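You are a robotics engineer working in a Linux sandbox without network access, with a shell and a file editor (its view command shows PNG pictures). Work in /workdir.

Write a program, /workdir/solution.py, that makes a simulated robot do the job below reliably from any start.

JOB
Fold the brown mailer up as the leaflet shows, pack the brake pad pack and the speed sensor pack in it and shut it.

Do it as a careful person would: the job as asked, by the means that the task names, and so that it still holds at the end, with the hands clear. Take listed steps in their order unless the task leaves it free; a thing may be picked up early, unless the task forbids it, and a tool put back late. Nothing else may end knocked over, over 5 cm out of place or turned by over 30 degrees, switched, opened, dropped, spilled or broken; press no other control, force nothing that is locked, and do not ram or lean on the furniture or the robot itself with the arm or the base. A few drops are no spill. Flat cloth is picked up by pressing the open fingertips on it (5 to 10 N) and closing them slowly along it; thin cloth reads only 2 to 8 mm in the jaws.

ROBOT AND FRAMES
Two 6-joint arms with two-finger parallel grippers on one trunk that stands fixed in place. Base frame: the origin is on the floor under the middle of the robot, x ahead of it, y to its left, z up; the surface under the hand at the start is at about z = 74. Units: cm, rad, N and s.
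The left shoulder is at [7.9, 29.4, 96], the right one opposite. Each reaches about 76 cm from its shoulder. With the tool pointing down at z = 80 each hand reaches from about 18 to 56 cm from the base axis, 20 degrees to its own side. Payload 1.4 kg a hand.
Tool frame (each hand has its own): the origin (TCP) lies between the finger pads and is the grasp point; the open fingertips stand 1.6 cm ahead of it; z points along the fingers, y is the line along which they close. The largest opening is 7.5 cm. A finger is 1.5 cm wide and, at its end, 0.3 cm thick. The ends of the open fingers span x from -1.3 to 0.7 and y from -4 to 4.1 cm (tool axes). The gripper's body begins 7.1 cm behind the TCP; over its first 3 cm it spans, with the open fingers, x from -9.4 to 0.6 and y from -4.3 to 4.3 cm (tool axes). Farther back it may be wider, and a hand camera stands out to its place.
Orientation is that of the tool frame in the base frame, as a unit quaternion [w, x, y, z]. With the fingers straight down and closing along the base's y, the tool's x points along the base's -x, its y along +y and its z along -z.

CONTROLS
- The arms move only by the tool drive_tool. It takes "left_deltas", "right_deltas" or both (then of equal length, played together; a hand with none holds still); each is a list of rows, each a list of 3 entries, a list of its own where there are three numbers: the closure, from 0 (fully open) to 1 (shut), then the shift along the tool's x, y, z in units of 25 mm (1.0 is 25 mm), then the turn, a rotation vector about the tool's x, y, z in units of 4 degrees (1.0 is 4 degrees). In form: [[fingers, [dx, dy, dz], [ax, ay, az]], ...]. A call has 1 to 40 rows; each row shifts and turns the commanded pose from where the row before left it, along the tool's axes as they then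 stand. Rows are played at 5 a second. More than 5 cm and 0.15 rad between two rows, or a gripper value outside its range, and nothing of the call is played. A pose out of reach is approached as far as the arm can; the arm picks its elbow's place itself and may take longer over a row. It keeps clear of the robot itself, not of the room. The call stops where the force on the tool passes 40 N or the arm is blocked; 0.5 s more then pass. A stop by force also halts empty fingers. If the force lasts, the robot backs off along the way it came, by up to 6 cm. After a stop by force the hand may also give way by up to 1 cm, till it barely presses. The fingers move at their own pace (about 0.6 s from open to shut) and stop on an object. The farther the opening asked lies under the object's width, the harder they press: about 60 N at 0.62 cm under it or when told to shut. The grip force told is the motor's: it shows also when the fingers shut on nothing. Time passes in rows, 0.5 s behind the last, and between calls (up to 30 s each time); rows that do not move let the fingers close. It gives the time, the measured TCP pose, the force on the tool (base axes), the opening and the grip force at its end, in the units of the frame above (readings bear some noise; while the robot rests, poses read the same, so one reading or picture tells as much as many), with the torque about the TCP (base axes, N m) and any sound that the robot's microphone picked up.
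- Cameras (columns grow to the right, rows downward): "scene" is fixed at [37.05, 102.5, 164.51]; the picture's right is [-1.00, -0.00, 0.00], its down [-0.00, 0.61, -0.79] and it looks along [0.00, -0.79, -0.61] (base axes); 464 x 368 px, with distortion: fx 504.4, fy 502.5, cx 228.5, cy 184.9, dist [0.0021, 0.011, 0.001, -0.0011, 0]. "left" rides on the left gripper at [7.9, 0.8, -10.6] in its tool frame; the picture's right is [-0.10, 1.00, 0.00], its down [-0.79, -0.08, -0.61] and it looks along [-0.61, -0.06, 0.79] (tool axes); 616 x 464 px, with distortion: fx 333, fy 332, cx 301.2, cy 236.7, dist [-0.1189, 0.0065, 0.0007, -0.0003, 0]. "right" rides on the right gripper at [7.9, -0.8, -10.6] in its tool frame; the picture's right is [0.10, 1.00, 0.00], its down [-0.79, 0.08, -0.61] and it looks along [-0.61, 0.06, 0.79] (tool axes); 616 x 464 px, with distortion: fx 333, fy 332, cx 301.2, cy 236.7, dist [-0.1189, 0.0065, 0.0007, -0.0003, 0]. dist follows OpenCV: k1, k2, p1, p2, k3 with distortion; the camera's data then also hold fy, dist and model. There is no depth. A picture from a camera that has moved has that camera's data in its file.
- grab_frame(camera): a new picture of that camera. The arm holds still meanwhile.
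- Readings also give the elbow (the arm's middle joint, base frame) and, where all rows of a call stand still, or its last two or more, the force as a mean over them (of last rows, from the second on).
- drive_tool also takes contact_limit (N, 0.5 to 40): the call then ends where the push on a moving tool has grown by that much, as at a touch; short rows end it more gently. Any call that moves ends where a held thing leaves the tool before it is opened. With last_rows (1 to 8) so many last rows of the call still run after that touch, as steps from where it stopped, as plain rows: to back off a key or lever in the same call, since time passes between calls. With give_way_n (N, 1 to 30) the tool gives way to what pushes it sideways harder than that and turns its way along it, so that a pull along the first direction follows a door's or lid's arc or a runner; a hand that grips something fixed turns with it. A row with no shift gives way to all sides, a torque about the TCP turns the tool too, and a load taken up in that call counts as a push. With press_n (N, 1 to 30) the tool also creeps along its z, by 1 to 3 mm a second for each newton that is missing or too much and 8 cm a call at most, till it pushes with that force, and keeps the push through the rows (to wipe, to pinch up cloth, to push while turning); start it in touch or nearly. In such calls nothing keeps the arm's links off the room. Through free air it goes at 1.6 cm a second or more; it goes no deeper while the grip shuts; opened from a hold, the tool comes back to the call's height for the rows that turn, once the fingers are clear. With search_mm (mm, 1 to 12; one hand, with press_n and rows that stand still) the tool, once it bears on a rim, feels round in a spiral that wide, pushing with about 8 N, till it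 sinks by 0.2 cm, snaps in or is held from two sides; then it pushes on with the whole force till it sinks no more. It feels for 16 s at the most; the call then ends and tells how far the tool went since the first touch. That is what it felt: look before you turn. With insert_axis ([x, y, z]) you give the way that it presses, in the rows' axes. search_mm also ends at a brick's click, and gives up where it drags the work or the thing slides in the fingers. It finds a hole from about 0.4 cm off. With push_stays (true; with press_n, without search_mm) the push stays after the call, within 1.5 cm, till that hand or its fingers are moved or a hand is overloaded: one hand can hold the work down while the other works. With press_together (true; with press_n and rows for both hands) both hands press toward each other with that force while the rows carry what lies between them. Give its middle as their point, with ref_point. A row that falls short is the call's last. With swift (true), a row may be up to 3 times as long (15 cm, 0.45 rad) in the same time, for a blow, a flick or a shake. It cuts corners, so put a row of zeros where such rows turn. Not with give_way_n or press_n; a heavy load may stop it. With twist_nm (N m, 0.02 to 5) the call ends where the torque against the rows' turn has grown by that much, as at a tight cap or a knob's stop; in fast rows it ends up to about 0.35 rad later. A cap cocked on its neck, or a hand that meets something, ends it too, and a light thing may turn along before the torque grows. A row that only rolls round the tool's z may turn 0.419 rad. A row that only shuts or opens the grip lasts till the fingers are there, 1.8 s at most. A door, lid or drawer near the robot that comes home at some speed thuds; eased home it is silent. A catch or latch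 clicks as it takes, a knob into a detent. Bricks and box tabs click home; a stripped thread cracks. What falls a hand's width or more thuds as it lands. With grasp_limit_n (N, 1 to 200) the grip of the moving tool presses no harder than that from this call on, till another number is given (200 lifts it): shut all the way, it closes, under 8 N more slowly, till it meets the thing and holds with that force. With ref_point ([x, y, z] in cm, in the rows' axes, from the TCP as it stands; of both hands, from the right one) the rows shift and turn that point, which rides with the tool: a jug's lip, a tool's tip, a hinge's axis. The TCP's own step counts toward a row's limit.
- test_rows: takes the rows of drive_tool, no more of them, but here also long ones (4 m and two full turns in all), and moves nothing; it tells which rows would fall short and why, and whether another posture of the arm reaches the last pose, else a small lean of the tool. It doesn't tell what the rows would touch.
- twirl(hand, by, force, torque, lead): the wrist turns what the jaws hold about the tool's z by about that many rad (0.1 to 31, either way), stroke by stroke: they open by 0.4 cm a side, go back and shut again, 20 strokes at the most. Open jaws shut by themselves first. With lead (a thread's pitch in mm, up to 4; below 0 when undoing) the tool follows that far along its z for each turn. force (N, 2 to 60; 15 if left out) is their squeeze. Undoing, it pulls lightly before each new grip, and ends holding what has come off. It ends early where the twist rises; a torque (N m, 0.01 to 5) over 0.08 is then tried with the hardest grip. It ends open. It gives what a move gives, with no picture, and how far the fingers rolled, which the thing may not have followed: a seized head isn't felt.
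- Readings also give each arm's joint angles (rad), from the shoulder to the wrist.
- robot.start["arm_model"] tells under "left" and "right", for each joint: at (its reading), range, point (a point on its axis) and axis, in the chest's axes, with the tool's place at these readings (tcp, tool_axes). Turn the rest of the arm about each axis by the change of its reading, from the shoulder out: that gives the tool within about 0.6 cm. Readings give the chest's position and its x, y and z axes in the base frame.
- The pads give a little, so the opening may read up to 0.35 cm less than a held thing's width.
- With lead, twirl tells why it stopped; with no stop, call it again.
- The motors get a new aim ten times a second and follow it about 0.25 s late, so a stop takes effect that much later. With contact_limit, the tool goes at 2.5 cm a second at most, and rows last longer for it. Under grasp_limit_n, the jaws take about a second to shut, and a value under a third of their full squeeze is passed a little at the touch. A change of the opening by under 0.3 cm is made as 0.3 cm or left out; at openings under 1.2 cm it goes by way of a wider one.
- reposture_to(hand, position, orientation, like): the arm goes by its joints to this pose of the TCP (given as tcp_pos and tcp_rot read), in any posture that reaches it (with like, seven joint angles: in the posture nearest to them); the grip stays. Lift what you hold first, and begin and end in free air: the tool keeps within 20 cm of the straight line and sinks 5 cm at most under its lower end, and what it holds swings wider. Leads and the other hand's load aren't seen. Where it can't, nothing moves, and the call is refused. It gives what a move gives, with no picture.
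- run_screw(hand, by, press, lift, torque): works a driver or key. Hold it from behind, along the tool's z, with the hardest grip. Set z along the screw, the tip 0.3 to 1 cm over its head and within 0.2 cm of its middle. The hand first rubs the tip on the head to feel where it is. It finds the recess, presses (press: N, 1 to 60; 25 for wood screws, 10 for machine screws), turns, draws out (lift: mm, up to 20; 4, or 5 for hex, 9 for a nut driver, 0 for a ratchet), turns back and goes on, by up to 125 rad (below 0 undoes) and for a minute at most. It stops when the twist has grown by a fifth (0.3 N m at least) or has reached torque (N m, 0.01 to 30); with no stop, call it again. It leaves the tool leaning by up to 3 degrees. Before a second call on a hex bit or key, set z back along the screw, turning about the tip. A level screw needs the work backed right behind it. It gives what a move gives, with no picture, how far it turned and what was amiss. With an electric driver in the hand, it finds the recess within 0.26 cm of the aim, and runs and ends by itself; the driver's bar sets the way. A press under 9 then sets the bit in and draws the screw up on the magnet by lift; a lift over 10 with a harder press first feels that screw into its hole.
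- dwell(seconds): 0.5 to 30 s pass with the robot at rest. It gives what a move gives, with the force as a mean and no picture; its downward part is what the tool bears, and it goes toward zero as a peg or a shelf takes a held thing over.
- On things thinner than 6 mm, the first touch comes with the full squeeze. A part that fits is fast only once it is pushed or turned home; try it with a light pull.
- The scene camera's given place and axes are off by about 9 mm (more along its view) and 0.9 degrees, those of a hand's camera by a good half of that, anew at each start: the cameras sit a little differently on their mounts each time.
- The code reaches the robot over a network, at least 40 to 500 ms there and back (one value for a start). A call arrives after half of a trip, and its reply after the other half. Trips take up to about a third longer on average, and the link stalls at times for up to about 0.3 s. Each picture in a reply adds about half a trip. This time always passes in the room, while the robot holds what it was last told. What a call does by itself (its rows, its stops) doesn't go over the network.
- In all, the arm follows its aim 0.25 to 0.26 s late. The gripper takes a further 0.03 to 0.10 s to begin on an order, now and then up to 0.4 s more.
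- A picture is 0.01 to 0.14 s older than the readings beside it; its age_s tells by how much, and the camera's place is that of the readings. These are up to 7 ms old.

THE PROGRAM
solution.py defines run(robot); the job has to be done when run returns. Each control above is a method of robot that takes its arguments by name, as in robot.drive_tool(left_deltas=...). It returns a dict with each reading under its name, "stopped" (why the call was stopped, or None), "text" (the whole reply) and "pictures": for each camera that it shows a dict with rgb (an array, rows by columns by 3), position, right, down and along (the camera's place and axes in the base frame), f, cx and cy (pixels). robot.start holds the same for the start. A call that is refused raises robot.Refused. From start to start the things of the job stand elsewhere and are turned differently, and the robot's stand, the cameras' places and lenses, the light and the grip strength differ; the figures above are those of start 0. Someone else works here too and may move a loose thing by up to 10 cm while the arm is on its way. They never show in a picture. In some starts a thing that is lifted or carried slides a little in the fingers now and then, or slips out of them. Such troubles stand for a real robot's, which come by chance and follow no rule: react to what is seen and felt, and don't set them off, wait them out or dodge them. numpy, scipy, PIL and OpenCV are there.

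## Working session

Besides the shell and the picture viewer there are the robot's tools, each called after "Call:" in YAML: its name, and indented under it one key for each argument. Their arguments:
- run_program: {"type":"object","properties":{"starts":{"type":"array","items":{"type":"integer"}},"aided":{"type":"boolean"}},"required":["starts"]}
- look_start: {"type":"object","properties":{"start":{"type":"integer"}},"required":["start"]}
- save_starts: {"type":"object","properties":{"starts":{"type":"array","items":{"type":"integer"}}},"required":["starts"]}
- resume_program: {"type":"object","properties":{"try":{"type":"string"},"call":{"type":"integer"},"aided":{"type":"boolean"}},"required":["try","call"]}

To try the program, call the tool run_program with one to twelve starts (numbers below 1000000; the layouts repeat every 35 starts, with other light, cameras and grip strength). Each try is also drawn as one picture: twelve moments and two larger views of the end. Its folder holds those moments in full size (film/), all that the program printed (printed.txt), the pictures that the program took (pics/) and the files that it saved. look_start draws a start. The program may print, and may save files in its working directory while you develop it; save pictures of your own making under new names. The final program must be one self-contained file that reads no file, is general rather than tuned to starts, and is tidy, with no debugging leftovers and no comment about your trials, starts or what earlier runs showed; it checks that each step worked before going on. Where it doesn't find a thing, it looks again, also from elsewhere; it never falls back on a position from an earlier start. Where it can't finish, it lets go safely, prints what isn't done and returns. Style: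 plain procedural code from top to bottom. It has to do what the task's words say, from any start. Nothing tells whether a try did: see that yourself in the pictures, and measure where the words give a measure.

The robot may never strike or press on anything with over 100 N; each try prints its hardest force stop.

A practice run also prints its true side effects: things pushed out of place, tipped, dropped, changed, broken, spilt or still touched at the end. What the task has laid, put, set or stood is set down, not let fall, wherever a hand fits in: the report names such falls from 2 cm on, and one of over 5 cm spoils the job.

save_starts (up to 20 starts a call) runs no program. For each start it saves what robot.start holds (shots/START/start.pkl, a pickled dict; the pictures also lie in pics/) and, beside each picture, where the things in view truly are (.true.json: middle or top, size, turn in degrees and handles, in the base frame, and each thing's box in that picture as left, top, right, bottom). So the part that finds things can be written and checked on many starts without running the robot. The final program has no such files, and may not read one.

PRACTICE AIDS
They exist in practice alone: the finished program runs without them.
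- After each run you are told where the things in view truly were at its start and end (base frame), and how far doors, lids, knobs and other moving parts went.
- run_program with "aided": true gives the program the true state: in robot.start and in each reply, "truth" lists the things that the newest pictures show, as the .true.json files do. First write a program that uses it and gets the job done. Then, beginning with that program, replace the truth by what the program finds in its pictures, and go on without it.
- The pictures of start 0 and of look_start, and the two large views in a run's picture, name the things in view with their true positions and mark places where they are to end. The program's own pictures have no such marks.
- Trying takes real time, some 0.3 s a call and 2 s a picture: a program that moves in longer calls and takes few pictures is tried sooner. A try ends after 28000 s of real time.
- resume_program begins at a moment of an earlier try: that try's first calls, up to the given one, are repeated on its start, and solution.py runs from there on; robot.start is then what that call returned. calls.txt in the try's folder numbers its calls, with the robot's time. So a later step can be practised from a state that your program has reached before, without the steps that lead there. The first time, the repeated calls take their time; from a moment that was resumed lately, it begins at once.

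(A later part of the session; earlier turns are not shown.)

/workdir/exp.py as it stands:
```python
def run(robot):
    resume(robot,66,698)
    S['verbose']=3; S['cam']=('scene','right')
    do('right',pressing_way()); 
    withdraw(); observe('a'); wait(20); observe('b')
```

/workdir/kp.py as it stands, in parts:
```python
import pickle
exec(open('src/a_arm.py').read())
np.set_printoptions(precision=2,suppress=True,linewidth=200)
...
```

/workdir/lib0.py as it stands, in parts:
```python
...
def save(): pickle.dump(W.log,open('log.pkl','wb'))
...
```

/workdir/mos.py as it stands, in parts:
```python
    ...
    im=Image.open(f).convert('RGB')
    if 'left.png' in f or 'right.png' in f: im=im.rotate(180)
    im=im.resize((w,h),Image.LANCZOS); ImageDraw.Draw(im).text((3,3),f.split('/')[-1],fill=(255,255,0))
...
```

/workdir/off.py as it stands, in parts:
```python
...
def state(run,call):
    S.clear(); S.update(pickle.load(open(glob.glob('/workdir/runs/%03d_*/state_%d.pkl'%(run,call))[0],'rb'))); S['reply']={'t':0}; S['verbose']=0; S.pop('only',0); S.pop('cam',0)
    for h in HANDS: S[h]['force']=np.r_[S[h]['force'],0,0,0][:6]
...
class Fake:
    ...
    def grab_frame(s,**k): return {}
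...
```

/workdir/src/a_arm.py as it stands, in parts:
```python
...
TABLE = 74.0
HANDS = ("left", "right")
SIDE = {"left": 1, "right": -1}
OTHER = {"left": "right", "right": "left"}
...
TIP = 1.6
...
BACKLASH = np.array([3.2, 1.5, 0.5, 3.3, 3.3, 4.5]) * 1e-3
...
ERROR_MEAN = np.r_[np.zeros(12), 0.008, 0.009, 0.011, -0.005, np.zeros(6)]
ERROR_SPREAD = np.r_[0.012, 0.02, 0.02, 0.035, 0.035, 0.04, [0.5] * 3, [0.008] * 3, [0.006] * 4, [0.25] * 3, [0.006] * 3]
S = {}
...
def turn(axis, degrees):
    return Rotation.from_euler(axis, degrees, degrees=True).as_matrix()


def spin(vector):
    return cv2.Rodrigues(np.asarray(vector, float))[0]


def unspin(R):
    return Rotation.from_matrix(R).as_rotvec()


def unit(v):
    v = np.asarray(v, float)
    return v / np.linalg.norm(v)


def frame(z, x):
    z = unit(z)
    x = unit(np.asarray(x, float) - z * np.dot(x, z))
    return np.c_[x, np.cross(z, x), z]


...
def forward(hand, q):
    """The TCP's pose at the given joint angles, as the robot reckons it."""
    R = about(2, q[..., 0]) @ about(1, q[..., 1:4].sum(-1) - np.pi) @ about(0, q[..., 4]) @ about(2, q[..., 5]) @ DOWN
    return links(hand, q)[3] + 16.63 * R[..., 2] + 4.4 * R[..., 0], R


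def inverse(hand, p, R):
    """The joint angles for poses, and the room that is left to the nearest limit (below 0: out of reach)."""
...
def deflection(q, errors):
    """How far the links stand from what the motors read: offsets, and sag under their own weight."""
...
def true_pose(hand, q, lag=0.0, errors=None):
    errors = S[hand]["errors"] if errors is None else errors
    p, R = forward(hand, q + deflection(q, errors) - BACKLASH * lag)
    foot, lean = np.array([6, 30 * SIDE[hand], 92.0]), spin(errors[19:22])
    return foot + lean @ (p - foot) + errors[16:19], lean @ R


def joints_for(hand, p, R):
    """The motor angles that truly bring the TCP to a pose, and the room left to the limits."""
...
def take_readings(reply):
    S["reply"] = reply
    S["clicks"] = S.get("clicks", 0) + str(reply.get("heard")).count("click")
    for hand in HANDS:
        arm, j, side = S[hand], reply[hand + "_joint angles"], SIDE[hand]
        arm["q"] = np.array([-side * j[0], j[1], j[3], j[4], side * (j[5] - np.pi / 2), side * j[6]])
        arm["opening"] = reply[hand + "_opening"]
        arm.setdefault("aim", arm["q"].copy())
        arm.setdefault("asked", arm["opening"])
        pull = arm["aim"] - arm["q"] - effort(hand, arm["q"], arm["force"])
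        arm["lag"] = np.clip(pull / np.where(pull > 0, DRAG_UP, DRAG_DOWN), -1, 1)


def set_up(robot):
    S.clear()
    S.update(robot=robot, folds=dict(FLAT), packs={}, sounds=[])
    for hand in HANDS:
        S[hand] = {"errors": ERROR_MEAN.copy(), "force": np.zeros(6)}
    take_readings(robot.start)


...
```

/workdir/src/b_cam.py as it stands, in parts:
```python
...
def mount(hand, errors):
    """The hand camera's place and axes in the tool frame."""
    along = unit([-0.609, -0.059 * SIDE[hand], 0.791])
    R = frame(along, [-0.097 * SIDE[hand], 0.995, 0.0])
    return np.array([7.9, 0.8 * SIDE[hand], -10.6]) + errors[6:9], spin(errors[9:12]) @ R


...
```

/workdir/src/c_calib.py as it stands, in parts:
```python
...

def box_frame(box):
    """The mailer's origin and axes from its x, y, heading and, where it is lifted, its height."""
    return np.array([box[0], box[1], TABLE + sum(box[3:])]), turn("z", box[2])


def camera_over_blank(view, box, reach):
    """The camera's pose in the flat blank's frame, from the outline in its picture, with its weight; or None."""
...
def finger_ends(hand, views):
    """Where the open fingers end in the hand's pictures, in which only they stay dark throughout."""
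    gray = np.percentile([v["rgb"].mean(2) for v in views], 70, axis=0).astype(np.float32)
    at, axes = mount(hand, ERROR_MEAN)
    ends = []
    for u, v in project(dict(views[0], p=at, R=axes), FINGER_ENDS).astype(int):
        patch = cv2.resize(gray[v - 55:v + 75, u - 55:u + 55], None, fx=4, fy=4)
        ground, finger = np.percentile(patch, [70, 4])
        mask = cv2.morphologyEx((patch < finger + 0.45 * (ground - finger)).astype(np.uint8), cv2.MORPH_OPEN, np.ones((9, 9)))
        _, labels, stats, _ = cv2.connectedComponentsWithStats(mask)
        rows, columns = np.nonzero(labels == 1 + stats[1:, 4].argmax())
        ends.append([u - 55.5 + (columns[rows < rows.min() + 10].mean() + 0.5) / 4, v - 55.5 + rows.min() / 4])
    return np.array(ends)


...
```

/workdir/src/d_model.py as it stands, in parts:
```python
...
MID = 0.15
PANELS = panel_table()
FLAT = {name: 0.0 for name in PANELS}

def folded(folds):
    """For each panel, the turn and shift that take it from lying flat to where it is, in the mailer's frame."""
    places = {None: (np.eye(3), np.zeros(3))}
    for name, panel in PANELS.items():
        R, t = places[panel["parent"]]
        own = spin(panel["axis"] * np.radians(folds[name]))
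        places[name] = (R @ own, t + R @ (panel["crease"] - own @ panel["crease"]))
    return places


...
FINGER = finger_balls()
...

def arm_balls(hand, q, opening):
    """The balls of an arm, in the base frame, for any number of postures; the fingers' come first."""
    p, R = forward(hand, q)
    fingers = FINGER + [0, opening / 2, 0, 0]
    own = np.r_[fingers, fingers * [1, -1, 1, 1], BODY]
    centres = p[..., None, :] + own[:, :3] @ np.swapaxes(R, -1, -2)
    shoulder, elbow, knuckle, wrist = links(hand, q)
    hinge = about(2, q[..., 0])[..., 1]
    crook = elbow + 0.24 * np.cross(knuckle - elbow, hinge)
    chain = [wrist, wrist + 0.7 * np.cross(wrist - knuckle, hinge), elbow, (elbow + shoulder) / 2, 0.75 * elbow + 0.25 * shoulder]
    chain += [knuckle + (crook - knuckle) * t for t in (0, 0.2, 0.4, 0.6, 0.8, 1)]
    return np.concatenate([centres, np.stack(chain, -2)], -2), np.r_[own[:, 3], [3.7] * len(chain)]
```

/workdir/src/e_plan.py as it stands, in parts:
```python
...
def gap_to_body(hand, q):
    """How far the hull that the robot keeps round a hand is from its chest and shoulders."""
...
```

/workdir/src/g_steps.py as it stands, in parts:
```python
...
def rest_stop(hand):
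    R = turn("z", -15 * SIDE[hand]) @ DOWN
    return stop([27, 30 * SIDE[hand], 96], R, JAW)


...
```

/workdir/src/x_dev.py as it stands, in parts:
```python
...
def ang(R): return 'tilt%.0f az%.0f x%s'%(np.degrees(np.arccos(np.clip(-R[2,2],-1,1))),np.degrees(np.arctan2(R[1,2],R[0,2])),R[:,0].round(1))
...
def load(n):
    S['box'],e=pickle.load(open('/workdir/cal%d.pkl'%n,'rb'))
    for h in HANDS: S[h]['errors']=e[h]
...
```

View /workdir/v/a.png

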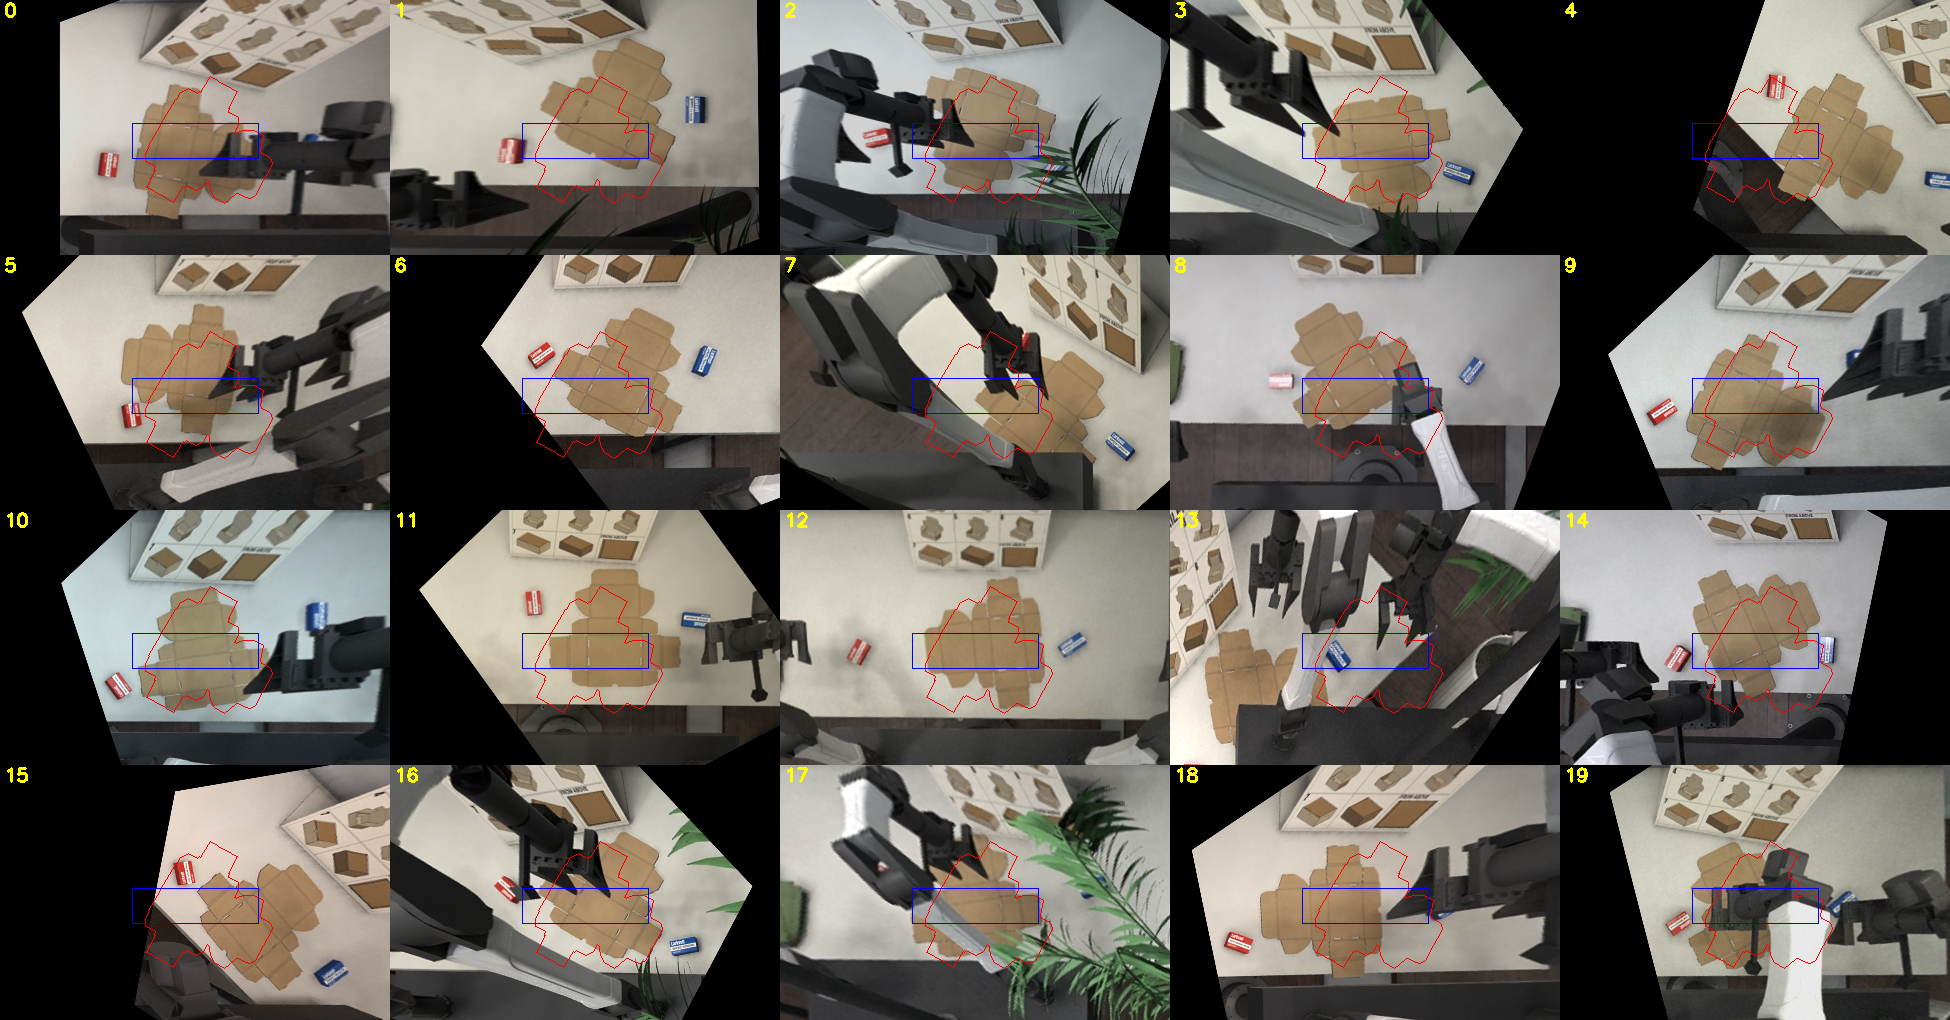

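```bash
cd /workdir; cat > t.py <<'E'
from off import *
from PIL import Image
from scipy.optimize import minimize
state(58,495)
for h in HANDS: S[h]['errors']=ERROR_MEAN.copy()
at,ax=mount('left',ERROR_MEAN)
def f(q,show=0,ty=25,target=(43,0,79)):
    p,R=forward('left',q); c=p+R@at; d=R@turn('y',-16)@[0,0,1]; to=np.array(target)-c; tip=p+TIP*R[:,2]
    C,r=arm_balls('left',q,7.5); room=inverse('left',p,R)[1]
    cost=400*np.sum((unit(to)-d)**2)+np.linalg.norm(to)/20+3*unit(to)[2]+3*R[2,1]**2+max(0,ty-(C[:,1]-r).min())**2+max(0,92-(C[:,2]-r).min())**2+max(0,4-gap_to_body('left',q))**2+50*max(0,.25-room)**2
    if show: print(q.round(2),'tip',tip,'cam',c,'dist %.0f elev %.0f'%(np.linalg.norm(to),-np.degrees(np.arcsin(unit(to)[2]))),ang(R),'lvl %.2f cost %.2f'%(R[2,1],cost))
    return cost
for ty in (18,21,24):
  for q0 in ([0,0,1.5,1.2,-.5,0.8],[0.2,0.3,1.5,1.2,-.5,1.2]):
    r=minimize(lambda q:f(q,0,ty),q0,method='Powell'); f(r.x,1,ty)
print(joints_for('left',rest_stop('left')['tip'],rest_stop('left')['R']))
tiles=[]
for fn in ['runs/066_start0/pics/'+n for n in sorted(__import__('os').listdir('runs/066_start0/pics')) if n.endswith('left.png')][2:5:2]+['shots/%d/pics/000_%s.png'%a for a in ((8,'left'),(11,'right'),(13,'left'),(10,'right'))]:
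    rgb=np.array(Image.open(fn).convert('RGB')); im=np.log(cv2.GaussianBlur(rgb.astype(np.float32),(0,0),.8)+8)
    L=im.mean(2); y=im[...,1]-im[...,2]; r=im[...,0]-im[...,1]; m=L>np.percentile(L,85)
    y0,r0=np.median(y[m]),np.median(r[m]); print(fn[-25:],'wb %.2f %.2f noise %.3f'%(y0,r0,y[m].std()))
    g=lambda a:np.repeat(np.clip(a*400+60,0,255).astype(np.uint8)[...,None],3,2)
    tiles.append(cv2.resize(np.concatenate([rgb,g(y-y0),g(r-r0)],0),None,fx=.5,fy=.5))
Image.fromarray(np.concatenate(tiles,1)).save('v/a.png')
E
python3 t.py
```

```text
[-0.03  0.21  1.56  1.28 -0.68 -1.54] tip [40.7  21.01 98.61] cam [ 41.17  34.85 103.1 ] dist 42 elev 35 tilt39 az-85 x[ 0.   0.8 -0.6] lvl 0.08 cost 0.43
[-0.03  0.19  1.58  1.26 -0.68 -1.54] tip [40.42 21.05 98.73] cam [ 40.81  34.87 103.28] dist 43 elev 35 tilt39 az-84 x[ 0.1  0.8 -0.6] lvl 0.09 cost 0.44
[ 0.25  0.47  1.63  1.29 -0.95  1.23] tip [42.22 21.42 98.26] cam [ 40.78  26.94 111.65] dist 42 elev 50 tilt56 az-86 x[ 0.  -0.6  0.8] lvl -0.03 cost -0.19
[ 0.08  0.19  1.62  1.29 -0.75 -1.67] tip [40.17 23.39 98.07] cam [ 40.58  37.46 101.78] dist 44 elev 31 tilt43 az-83 x[ 0.1  0.7 -0.7] lvl 0.11 cost 0.68
[ 0.4   0.39  1.82  1.29 -1.01  1.14] tip [39.26 24.85 98.52] cam [ 37.15  31.28 111.41] dist 45 elev 46 tilt60 az-80 x[ 0.1 -0.5  0.9] lvl -0.01 cost 0.14
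[ 0.18  0.23  1.67  1.31 -0.83 -1.84] tip [40.08 25.51 96.46] cam [40.57 39.82 99.08] dist 45 elev 27 tilt47 az-84 x[ 0.1  0.7 -0.7] lvl 0.12 cost 0.97
(array([-0.05, -0.07,  1.96,  1.24, -0.  , -0.22]), np.float64(0.29696282760513326))
_start0/pics/577_left.png wb -0.05 -0.13 noise 0.009
_start0/pics/583_left.png wb -0.05 -0.13 noise 0.009
shots/8/pics/000_left.png wb 0.03 0.02 noise 0.004
ots/11/pics/000_right.png wb 0.09 0.02 noise 0.013
hots/13/pics/000_left.png wb 0.07 0.03 noise 0.012
ots/10/pics/000_right.png wb 0.04 -0.01 noise 0.004
```

View /workdir/v/a.png

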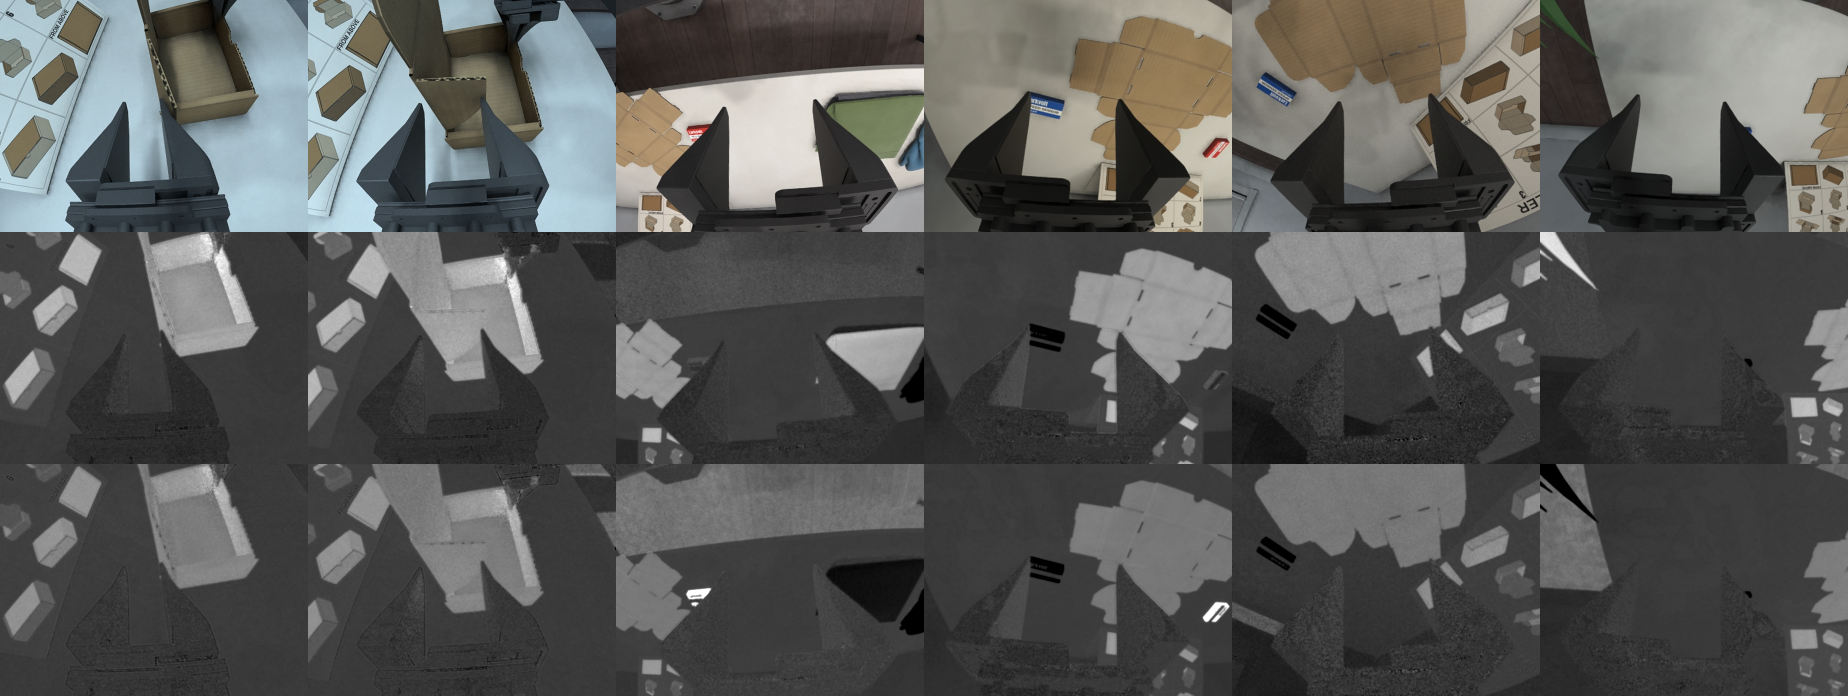

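```bash
cd /workdir; mkdir -p old; cp -r src old/src_066; git init -q . 2>/dev/null; df -h . | tail -1; du -sh runs; rm src/c_calib.py
cat > src/f_cam.py <<'E'


# ---------------------------------------------------------------- cameras

def project(view, points):
    d = (np.asarray(points, float) - view["p"]) @ view["R"]
    depth = np.maximum(d[..., 2], 1e-3)
    x, y = d[..., 0] / depth, d[..., 1] / depth
    k1, k2, p1, p2 = view["dist"][:4]
    r2 = np.minimum(x * x + y * y, 2.6)
    k = 1 + k1 * r2 + k2 * r2 * r2
    u = view["f"] * (x * k + 2 * p1 * x * y + p2 * (r2 + 2 * x * x)) + view["cx"]
    v = view["fy"] * (y * k + p1 * (r2 + 2 * y * y) + 2 * p2 * x * y) + view["cy"]
    return np.clip(np.stack([u, v], -1), -1e4, 1e4)


def rays_through(view, uv):
    """The rays through pixels, in the camera's axes."""
    lens = np.array([[view["f"], 0, view["cx"]], [0, view["fy"], view["cy"]], [0, 0, 1.0]])
    flat = cv2.undistortPoints(np.asarray(uv, float).reshape(-1, 1, 2), lens, view["dist"])[:, 0]
    return np.c_[flat, np.ones(len(flat))]


def sample(image, uv, outside=0.0):
    uv = np.asarray(uv, np.float32)
    if not uv.size:
        return uv[..., 0]
    return cv2.remap(image, uv[..., 0], uv[..., 1], cv2.INTER_LINEAR, borderValue=outside).reshape(uv.shape[:-1])


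def mount(hand, errors):
    """The hand camera's place and axes in the tool frame."""
    along = unit([-0.609, -0.059 * SIDE[hand], 0.791])
    R = frame(along, [-0.097 * SIDE[hand], 0.995, 0.0])
    return np.array([7.9, 0.8 * SIDE[hand], -10.6]) + errors[6:9], spin(errors[9:12]) @ R


def camera_pose(view, errors):
    p, R = true_pose(view["hand"], view["q"], view["lag"], errors)
    at, axes = mount(view["hand"], errors)
    return p + R @ at, R @ axes


def arms_in(view):
    """Where the hand's own fingers and the other arm hide things in a picture."""
    hand, other = view["hand"], S[OTHER[view["hand"]]]
    at, axes = mount(hand, S[hand]["errors"])
    p, R = forward(hand, view["q"])
    own = (dict(view, p=p + R @ at, R=R @ axes), *arm_balls(hand, view["q"], view["opening"]), 0.3, LIMBS[:3])
    others = (view, *arm_balls(OTHER[hand], other["q"] + deflection(other["q"], other["errors"]), other["opening"]), 1.0, LIMBS)
    mask, angles = np.zeros(view["light"].shape, np.uint8), np.arange(8) * np.pi / 4
    for eye, centres, radii, margin, limbs in (own, others):
        ring = np.c_[np.cos(angles), np.sin(angles)] @ eye["R"][:, :2].T
        for limb in limbs:
            limb = limb[(centres[limb] - eye["p"]) @ eye["R"][:, 2] > 3]
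            if len(limb):
                uv = project(eye, centres[limb, None] + (radii[limb, None, None] + margin) * ring)
                cv2.fillConvexPoly(mask, cv2.convexHull(uv.reshape(-1, 2).astype(np.int32)), 1)
    return mask


def view_of(hand, picture):
    """A picture as layers: light, yellow and red against the table's white, card, and what no arm hides."""
    arm = S[hand]
    image = np.log(cv2.GaussianBlur(np.asarray(picture["rgb"], np.float32), (0, 0), 0.7) + 8)
    layers = np.stack([image.mean(2), image[..., 1] - image[..., 2], image[..., 0] - image[..., 1]])
    coarse = layers[:, ::4, ::4]
    arm["whites"].append(np.median(coarse[:, coarse[0] >= np.percentile(coarse[0], 85)], axis=1))
    light, yellow, red = layers - np.median(arm["whites"][-15:], axis=0)[:, None, None]
    view = {"hand": hand, "q": arm["q"], "lag": arm["lag"], "opening": arm["opening"], "light": light, "yellow": yellow, "red": red,
            "f": picture["f"], "fy": picture.get("fy", picture["f"]), "cx": picture["cx"], "cy": picture["cy"],
            "dist": np.array(picture.get("dist", [0.0] * 5), float)}
    view["p"], view["R"] = camera_pose(view, arm["errors"])
    view["card"] = np.clip(yellow / 0.3, 0, 1) * ((red > -0.03) & (red < 0.65))
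    view["clear"] = ((arms_in(view) == 0) | (cv2.erode(view["card"], np.ones((3, 3))) > 0.6)).astype(np.float32)
    grid = np.mgrid[4:light.shape[1]:9, 4:light.shape[0]:9].reshape(2, -1).T
    votes = (np.clip(3 * sample(view["card"], grid) - 1.5, -0.5, 0.5)) * sample(view["clear"], grid)
    view["rays"], view["votes"] = rays_through(view, grid[votes != 0]), votes[votes != 0]
    return view


def look(hand):
    reply = S["robot"].grab_frame(camera=hand)
    take_readings(reply)
    return view_of(hand, reply["pictures"][hand])


# ---------------------------------------------------------------- following the mailer in the pictures

def bounds_table():
    """The planes that bound the panels (owner, normal, limit), and points along their edges (owner, place, two normals)."""
    planes, edges = [], []
    for k, panel in enumerate(PANELS.values()):
        planes += [(k, *normal, 0, limit) for normal, limit in zip(panel["normals"], panel["limits"])]
        planes += [(k, 0, 0, 1, 2 * MID), (k, 0, 0, -1, 0)]
        for a, b, normal in zip(panel["corners"], np.roll(panel["corners"], -1, 0), panel["normals"]):
            count = int(np.linalg.norm(b - a) / 0.7)
            edges += [(k, *(a + (b - a) * (i + 0.5) / count), MID + face * MID, *normal, 0, 0, 0, face) for i in range(count) for face in (1, -1)]
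    return np.array(planes), np.array(edges)


PLANES, EDGES = bounds_table()
LINEAGE = np.eye(len(PANELS))
for _index, _panel in enumerate(PANELS.values()):
    if _panel["parent"]:
        LINEAGE[_index] += LINEAGE[list(PANELS).index(_panel["parent"])]
FOLDS = slice(3, 3 + len(PANELS))
ERRORS = {hand: slice(FOLDS.stop + k * len(ERROR_MEAN), FOLDS.stop + (k + 1) * len(ERROR_MEAN)) for k, hand in enumerate(HANDS)}
# How far joints and camera may be off in one picture alone.
JITTER = np.r_[0.001 + 0.6 * BACKLASH, [0.05] * 3, [0.001] * 3]


def placed(box, folds):
    """The panels' turns and shifts in the base frame."""
    origin, B = box_frame(box)
    places = list(folded(folds).values())[1:]
    return B @ np.array([R for R, _ in places]), origin + np.array([t for _, t in places]) @ B.T


def first_hits(eye, rays, R, t):
    """Which panel each ray from the eye meets first (-1: none), and at what multiple of its length."""
    owner = PLANES[:, 0].astype(int)
    normals = np.einsum("pij,pj->pi", R[owner], PLANES[:, 1:4])
    slope = (normals @ rays.T + 1e-12).astype(np.float32)
    at = (PLANES[:, 4] + ((t[owner] - eye) * normals).sum(1)).astype(np.float32)[:, None] / slope
    spans = [(np.where(slope[owner == k] < 0, at[owner == k], 0).max(0), np.where(slope[owner == k] < 0, 1e9, at[owner == k]).min(0)) for k in range(len(R))]
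    depth = np.array([np.where(enter < leave, enter, 1e9) for enter, leave in spans])
    return np.where(depth.min(0) < 1e9, depth.argmin(0), -1), depth.min(0)


def seen_edges(view, R, t):
    """The points of the panels' edges that should show in a picture."""
    owner = EDGES[:, 0].astype(int)
    points, side, face = np.einsum("nij,nkj->kni", R[owner], EDGES[:, 1:].reshape(-1, 3, 3))
    points = points + t[owner]
    rays, along, uv = points - view["p"], np.cross(side, face), project(view, points)
    out = np.cross(along, rays)
    keep = ((side * rays).sum(1) * (face * rays).sum(1) < 0) & (np.linalg.norm(out, axis=1) > 0.3 * np.linalg.norm(rays, axis=1))
    keep &= (rays @ view["R"][:, 2] > 3) & (sample(view["clear"], uv) > 0.9)
    out *= (np.sign((out * (side + face)).sum(1)) / np.linalg.norm(out, axis=1))[:, None]
    owner, points, rays, along, uv, out = [a[keep] for a in (owner, points, rays, along, uv, out)]
    pixel = rays @ view["R"][:, 2:] / view["f"]
    inside = first_hits(view["p"], rays - 0.7 * pixel * out, R, t)[0]
    outside, beyond = first_hits(view["p"], rays + (3 * pixel + 0.1) * out, R, t)
    level = (np.abs((R[outside, :, 2] * R[owner, :, 2]).sum(1)) > 0.9) & (np.abs(((points - t[outside]) * R[outside, :, 2]).sum(1) - MID) < 0.6)
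    keep = (inside == owner) & ((outside < 0) | (~level & ((beyond - 1) * np.linalg.norm(rays, axis=1) > -0.8)))
    across = (project(view, points + 0.01 * along) - uv)[:, ::-1] * [1, -1]
    across /= np.linalg.norm(across, axis=1)[:, None]
    gain = ((project(view, points + 0.01 * out) - uv) * across).sum(1)[:, None] / 0.01
    edges = dict(owner=owner, points=points, uv=uv, across=across * np.sign(gain), pull=out * np.abs(gain), rim=outside < 0)
    return {key: value[keep] for key, value in edges.items()}


def find_edges(view, edges, span):
    """How many pixels off its place each edge is found within a span, and how plain it is (0 to 1)."""
    steps = np.linspace(-1, 1, 33) * np.reshape(span, (-1, 1))
    half = np.maximum(1.5, np.reshape(span, (-1, 1)) / 16)
    inner, outer = [edges["uv"][:, None] + (steps + shift)[..., None] * edges["across"][:, None] for shift in (-half, half)]
    card, clear = sample(view["card"], inner), sample(view["clear"], 2 * outer - inner) * sample(view["clear"], inner)
    rim = card - sample(view["card"], outer)
    shade = np.abs(sample(view["light"], inner) - sample(view["light"], outer)) * card * sample(view["card"], outer)
    plain = np.where(edges["rim"][:, None], rim, np.tanh(shade / 0.25)) * clear
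    best = (plain * np.exp(-np.linspace(-1, 1, 33) ** 2)).argmax(1)[:, None]
    top, steps = np.take_along_axis(plain, best, 1), np.broadcast_to(steps, plain.shape)
    weight = np.maximum(plain - 0.6 * top, 1e-9) * (np.abs(steps - np.take_along_axis(steps, best, 1)) < 1.6 * half)
    return (weight * steps).sum(1) / weight.sum(1), np.clip(top[:, 0], 0, 1)


def likeness(views, box, folds, fine=True):
    """How well a state of the mailer explains some pictures."""
    R, t = placed(box, folds)
    total = 0.0
    for view in views:
        pick = slice(None, None, 1 if fine else 4)
        total += view["votes"][pick] @ (first_hits(view["p"], view["rays"][pick] @ view["R"].T, R, t)[0] >= 0)
        if fine:
            total += (find_edges(view, seen_edges(view, R, t), 2.5)[1] - 0.4).sum()
    return total


def belief():
    return np.r_[S["box"], [S["folds"][name] for name in PANELS], S["left"]["errors"], S["right"]["errors"]]


def believe(x, spread):
    S.update(box=x[:3].copy(), folds=dict(zip(PANELS, np.maximum(x[FOLDS], 0))), spread=spread)
    for hand in HANDS:
        S[hand]["errors"] = x[ERRORS[hand]].copy()


def slopes(view, errors, edges, box, R, t):
    """How the edges move in a picture with the mailer's pose, its folds and the arm's errors."""
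    pull, points = edges["pull"], edges["points"]
    if "slopes" not in view:
        moved = [camera_pose(view, errors + 1e-4 * e) for e in np.eye(len(errors))]
        view["slopes"] = np.array([np.r_[p - view["p"], unspin(axes @ view["R"].T)] for p, axes in moved]).T / 1e-4
    hinges = t + np.einsum("kij,kj->ki", R, [panel["crease"] for panel in PANELS.values()])
    axes = np.einsum("kij,kj->ki", R, [panel["axis"] for panel in PANELS.values()])
    by_fold = np.einsum("nki,ki->nk", np.cross(points[:, None] - hinges, pull[:, None]), axes) * LINEAGE[edges["owner"]]
    by_heading = np.cross(points - box_frame(box)[0], pull)[:, 2]
    return np.c_[pull[:, :2], np.radians(np.c_[by_heading, by_fold])], -np.c_[pull, np.cross(points - view["p"], pull)] @ view["slopes"]


def fit(views, start, spread):
    """Fits the mailer and the arms' errors to the edges in some pictures, from a belief and its spread.

    Gives the new belief, its spread, and the share of the mailer's outline that was found in its place.
    """
    size = len(start)
    prior = np.diag(np.r_[np.zeros(size), np.tile(JITTER, len(views))] ** 2)
    prior[:size, :size] = spread
    weights, change = np.linalg.inv(prior), np.zeros(len(prior))
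    for shrink in (1, 0.55, 0.3, 0.15, 0.07, 0, 0):
        x = start + change[:size]
        R, t = placed(x[:3], dict(zip(PANELS, x[FOLDS])))
        rows = []
        for k, view in enumerate(views):
            own = slice(size + len(JITTER) * k, size + len(JITTER) * (k + 1))
            errors = x[ERRORS[view["hand"]]].copy()
            errors[:len(JITTER)] += change[own]
            view["p"], view["R"] = camera_pose(view, errors)
            edges = seen_edges(view, R, t)
            J = np.zeros((len(edges["rim"]), len(prior)))
            J[:, :FOLDS.stop], by_error = slopes(view, errors, edges, x[:3], R, t)
            J[:, ERRORS[view["hand"]]], J[:, own] = by_error, by_error[:, :len(JITTER)]
            span = np.maximum(shrink * np.minimum(2.5 * np.sqrt(((J @ prior) * J).sum(1)), 60), 3.5)
            off, plain = find_edges(view, edges, span)
            noise = np.hypot(np.maximum(0.7, span / 4), 0.06 * np.linalg.norm(edges["pull"], axis=1)) * np.where(edges["rim"], 1, 1.8)
            rows.append(np.c_[off, noise, (plain > 0.3) & (edges["rim"] | (span < 8)), edges["rim"], J])
        rows = np.concatenate(rows)
        (off, noise, used, rim), J = rows[:, :4].T, rows[:, 4:]
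        step = np.zeros(len(prior))
        for _ in range(4):
            w = used / (noise ** 2 + (off - J @ step) ** 2) / 4
            information = J.T @ (J * w[:, None]) + weights
            step = np.linalg.solve(information, J.T @ (w * off) - weights @ change)
        change += step
    found = (rim * used * (np.abs(off - J @ step) < 2 * noise)).sum()
    return start + change[:size], np.linalg.inv(information)[:size, :size], found / (rim.sum() + 10)


def loosened(stir, worked=()):
    """The belief's spread after the mailer may have been stirred, and some creases have been worked."""
    bends = [10.0 if name in worked else 0.2 if name == "base" else stir * min(0.4 + S["folds"][name] / 8, 3) for name in PANELS]
    more = np.diag(np.r_[stir * np.array([0.7, 0.7, 2.5]), bends, np.zeros(2 * len(ERROR_MEAN))] ** 2)
    return S["spread"] + more + 1e-9 * np.eye(len(more))


def searched(views, x):
    """The belief with the mailer wherever, near its last place, it covers the most card in some pictures."""
    x, folds = x.copy(), dict(zip(PANELS, x[FOLDS]))
    for step, reach in ((np.array([3.5, 3.5, 15]), (4, 4, 2)), (np.array([1.2, 1.2, 5]), (2, 2, 2))):
        boxes = x[:3] + step * (np.array(list(np.ndindex(*[2 * n + 1 for n in reach]))) - reach)
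        x[:3] = max(boxes, key=lambda box: likeness(views, box, folds, fine=False))
    return x


def track(views, worked=None, stir=1.0):
    """Updates the belief from some pictures; each crease that was worked is sought among some angles. Says whether they fit."""
    worked = worked or {}
    start, spread = belief(), loosened(stir, worked)
    for lost in (False, True):
        if lost:
            for view in views:
                view["p"], view["R"] = camera_pose(view, S[view["hand"]]["errors"])
            start, spread = searched(views, start), loosened(2.0, worked)
        x, after, share = fit(views, start, spread)
        if worked:
            folds = dict(zip(PANELS, x[FOLDS]))
            for name, angles in worked.items():
                folds[name] = max([folds[name], *angles], key=lambda angle: likeness(views, x[:3], dict(folds, **{name: angle})))
            x, after, share = fit(views, np.r_[x[:3], list(folds.values()), start[FOLDS.stop:]], spread)
        S["share"] = share
        if share > 0.6:
            believe(x, after)
            return True
    return False


FINGER_ENDS = np.array([[0.45, -3.9, TIP], [0.45, 3.9, TIP]])


def fit_fingers(hand, views):
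    """Corrects the camera's place on a hand by where the open fingers end in its pictures, in which only they stay dark."""
    def ends_at(errors):
        return project(dict(views[0], **dict(zip("pR", mount(hand, errors)))), FINGER_ENDS).ravel()

    gray, ends = np.exp(np.percentile([view["light"] for view in views], 75, axis=0)).astype(np.float32), []
    for u, v in ends_at(ERROR_MEAN).reshape(2, 2).astype(int):
        patch = cv2.resize(gray[v - 55:v + 75, u - 55:u + 55], None, fx=4, fy=4)
        ground, finger = np.percentile(patch, [70, 4])
        mask = cv2.morphologyEx((patch < finger + 0.45 * (ground - finger)).astype(np.uint8), cv2.MORPH_OPEN, np.ones((9, 9)))
        _, labels, stats, _ = cv2.connectedComponentsWithStats(mask)
        rows, columns = np.nonzero(labels == 1 + stats[1:, 4].argmax())
        ends += [u - 55.5 + (columns[rows < rows.min() + 10].mean() + 0.5) / 4, v - 55.5 + rows.min() / 4]
    errors, spread, J = S[hand]["errors"], S["spread"], np.zeros((4, len(S["spread"])))
    J[:, ERRORS[hand]] = np.array([ends_at(errors + 1e-4 * e) - ends_at(errors) for e in np.eye(len(errors))]).T / 1e-4
    gain = spread @ J.T @ np.linalg.inv(J @ spread @ J.T + 0.6 ** 2 * np.eye(4))
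    believe(belief() + gain @ (ends - ends_at(errors)), spread - gain @ J @ spread)
E
rm src/b_cam.py
python3 - <<'E'
s=open('src/d_model.py').read()
s=s.replace('''def folded(folds):''','''def box_frame(box):
    """The mailer's origin and axes from its x, y, heading and, where it is lifted, its height."""
    return np.array([box[0], box[1], TABLE + sum(box[3:])]), turn("z", box[2])


def folded(folds):''')
s=s.replace('''

def arm_balls(''','''# The balls that make up each finger, the hand, its camera, the wrist, the forearm and the upper arm.
LIMBS = [np.arange(len(FINGER)), len(FINGER) + np.arange(len(FINGER))] + [
    2 * len(FINGER) + np.array(limb) for limb in (range(14), (14, 15, 16), (17, 18, 22), range(22, 28), (19, 20, 21))]


def arm_balls(''').replace("1.2]])\n# The balls","1.2]])\n# The balls")
open('src/d_model.py','w').write(s)
s=open('src/a_arm.py').read()
s=s.replace('''    S.update(robot=robot, folds=dict(FLAT), packs={}, sounds=[])
    for hand in HANDS:
        S[hand] = {"errors": ERROR_MEAN.copy(), "force": np.zeros(6)}''','''    S.update(robot=robot, box=np.array([200.0, 0, 0]), site=SITE, folds=dict(FLAT), packs={}, clicks=0,
             spread=np.diag(np.r_[np.zeros(FOLDS.stop), ERROR_SPREAD, ERROR_SPREAD] ** 2))
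    for hand in HANDS:
        S[hand] = {"errors": ERROR_MEAN.copy(), "force": np.zeros(6), "whites": []}''')
s=s.replace('''S["clicks"] = S.get("clicks", 0) + str''','''S["clicks"] += str''')
open('src/a_arm.py','w').write(s)
E
sed -n '/^BODY/,/^def arm_balls/p' src/d_model.py; rm -rf .git
cat > t.py <<'E'
import pickle
for n in (0,6,8,12,13):
    st=pickle.load(open('shots/%d/start.pkl'%n,'rb')); print(n,st['left_tcp_pos'],st['right_tcp_pos'],st['left_joint angles'],st['right_joint angles'])
print(list(st.keys()))
E
python3 t.py; sed -n '1,3p' runs/067_start0/calls.txt
```

```text
/dev/vda        252G  2.3G   79G   3% /
868M	runs
BODY = np.array([[x, y, -8.1, 1.7] for x in (-8, -5.6, -3.2, -0.8) for y in (-3.2, 0, 3.2)]
                + [[-4.4, 0, -11, 3.1], [-4.4, 0, -14, 3.1], [8.8, 0, -11.8, 2.3], [5.5, 0, -13, 1.2], [2, 0, -13, 1.2]])
# The balls that make up each finger, the hand, its camera, the wrist, the forearm and the upper arm.
LIMBS = [np.arange(len(FINGER)), len(FINGER) + np.arange(len(FINGER))] + [
    2 * len(FINGER) + np.array(limb) for limb in (range(14), (14, 15, 16), (17, 18, 22), range(22, 28), (19, 20, 21))]


def arm_balls(hand, q, opening):
0 [34.05, 20.62, 97.41] [32.28, -7.96, 95.17] [0.288, 0.236, 0.0, 1.581, 1.307, 1.581, 0.276] [0.625, 0.403, 0.0, 1.449, 1.278, 1.569, 0.607]
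6 [29.31, 41.25, 94.85] [26.57, -58.18, 95.04] [-0.377, 0.14, 0.0, 1.808, 1.225, 1.592, -0.361] [-0.843, 0.386, 0.0, 1.48, 1.251, 1.578, -0.826]
8 [26.55, 45.95, 99.14] [35.37, -17.42, 95.12] [-0.567, 0.106, 0.0, 1.67, 1.381, 1.578, -0.553] [0.351, 0.333, 0.0, 1.548, 1.248, 1.555, 0.34]
12 [34.7, 49.13, 95.38] [30.33, -55.13, 95.3] [-0.524, 0.41, 0.0, 1.429, 1.281, 1.574, -0.511] [-0.719, 0.403, 0.0, 1.442, 1.269, 1.571, -0.703]
13 [32.2, 37.09, 97.62] [26.67, 4.37, 95.35] [-0.222, 0.154, 0.0, 1.674, 1.309, 1.578, -0.241] [0.935, 0.611, 0.0, 1.133, 1.386, 1.553, 0.915]
['stopped', 'text', 't', 'left_tcp_pos', 'left_tcp_rot', 'left_wrist_force', 'left_ft_torque', 'left_opening', 'left_finger_force', 'left_joint angles', 'left_elbow', 'right_tcp_pos', 'right_tcp_rot', 'right_wrist_force', 'right_ft_torque', 'right_opening', 'right_finger_force', 'right_joint angles', 'right_elbow', 'chest position', 'chest axes', 'pictures', 'arm_model']
1 0.1 s grab_frame
2 1.8 s drive_tool
3 4.3 s drive_tool
```

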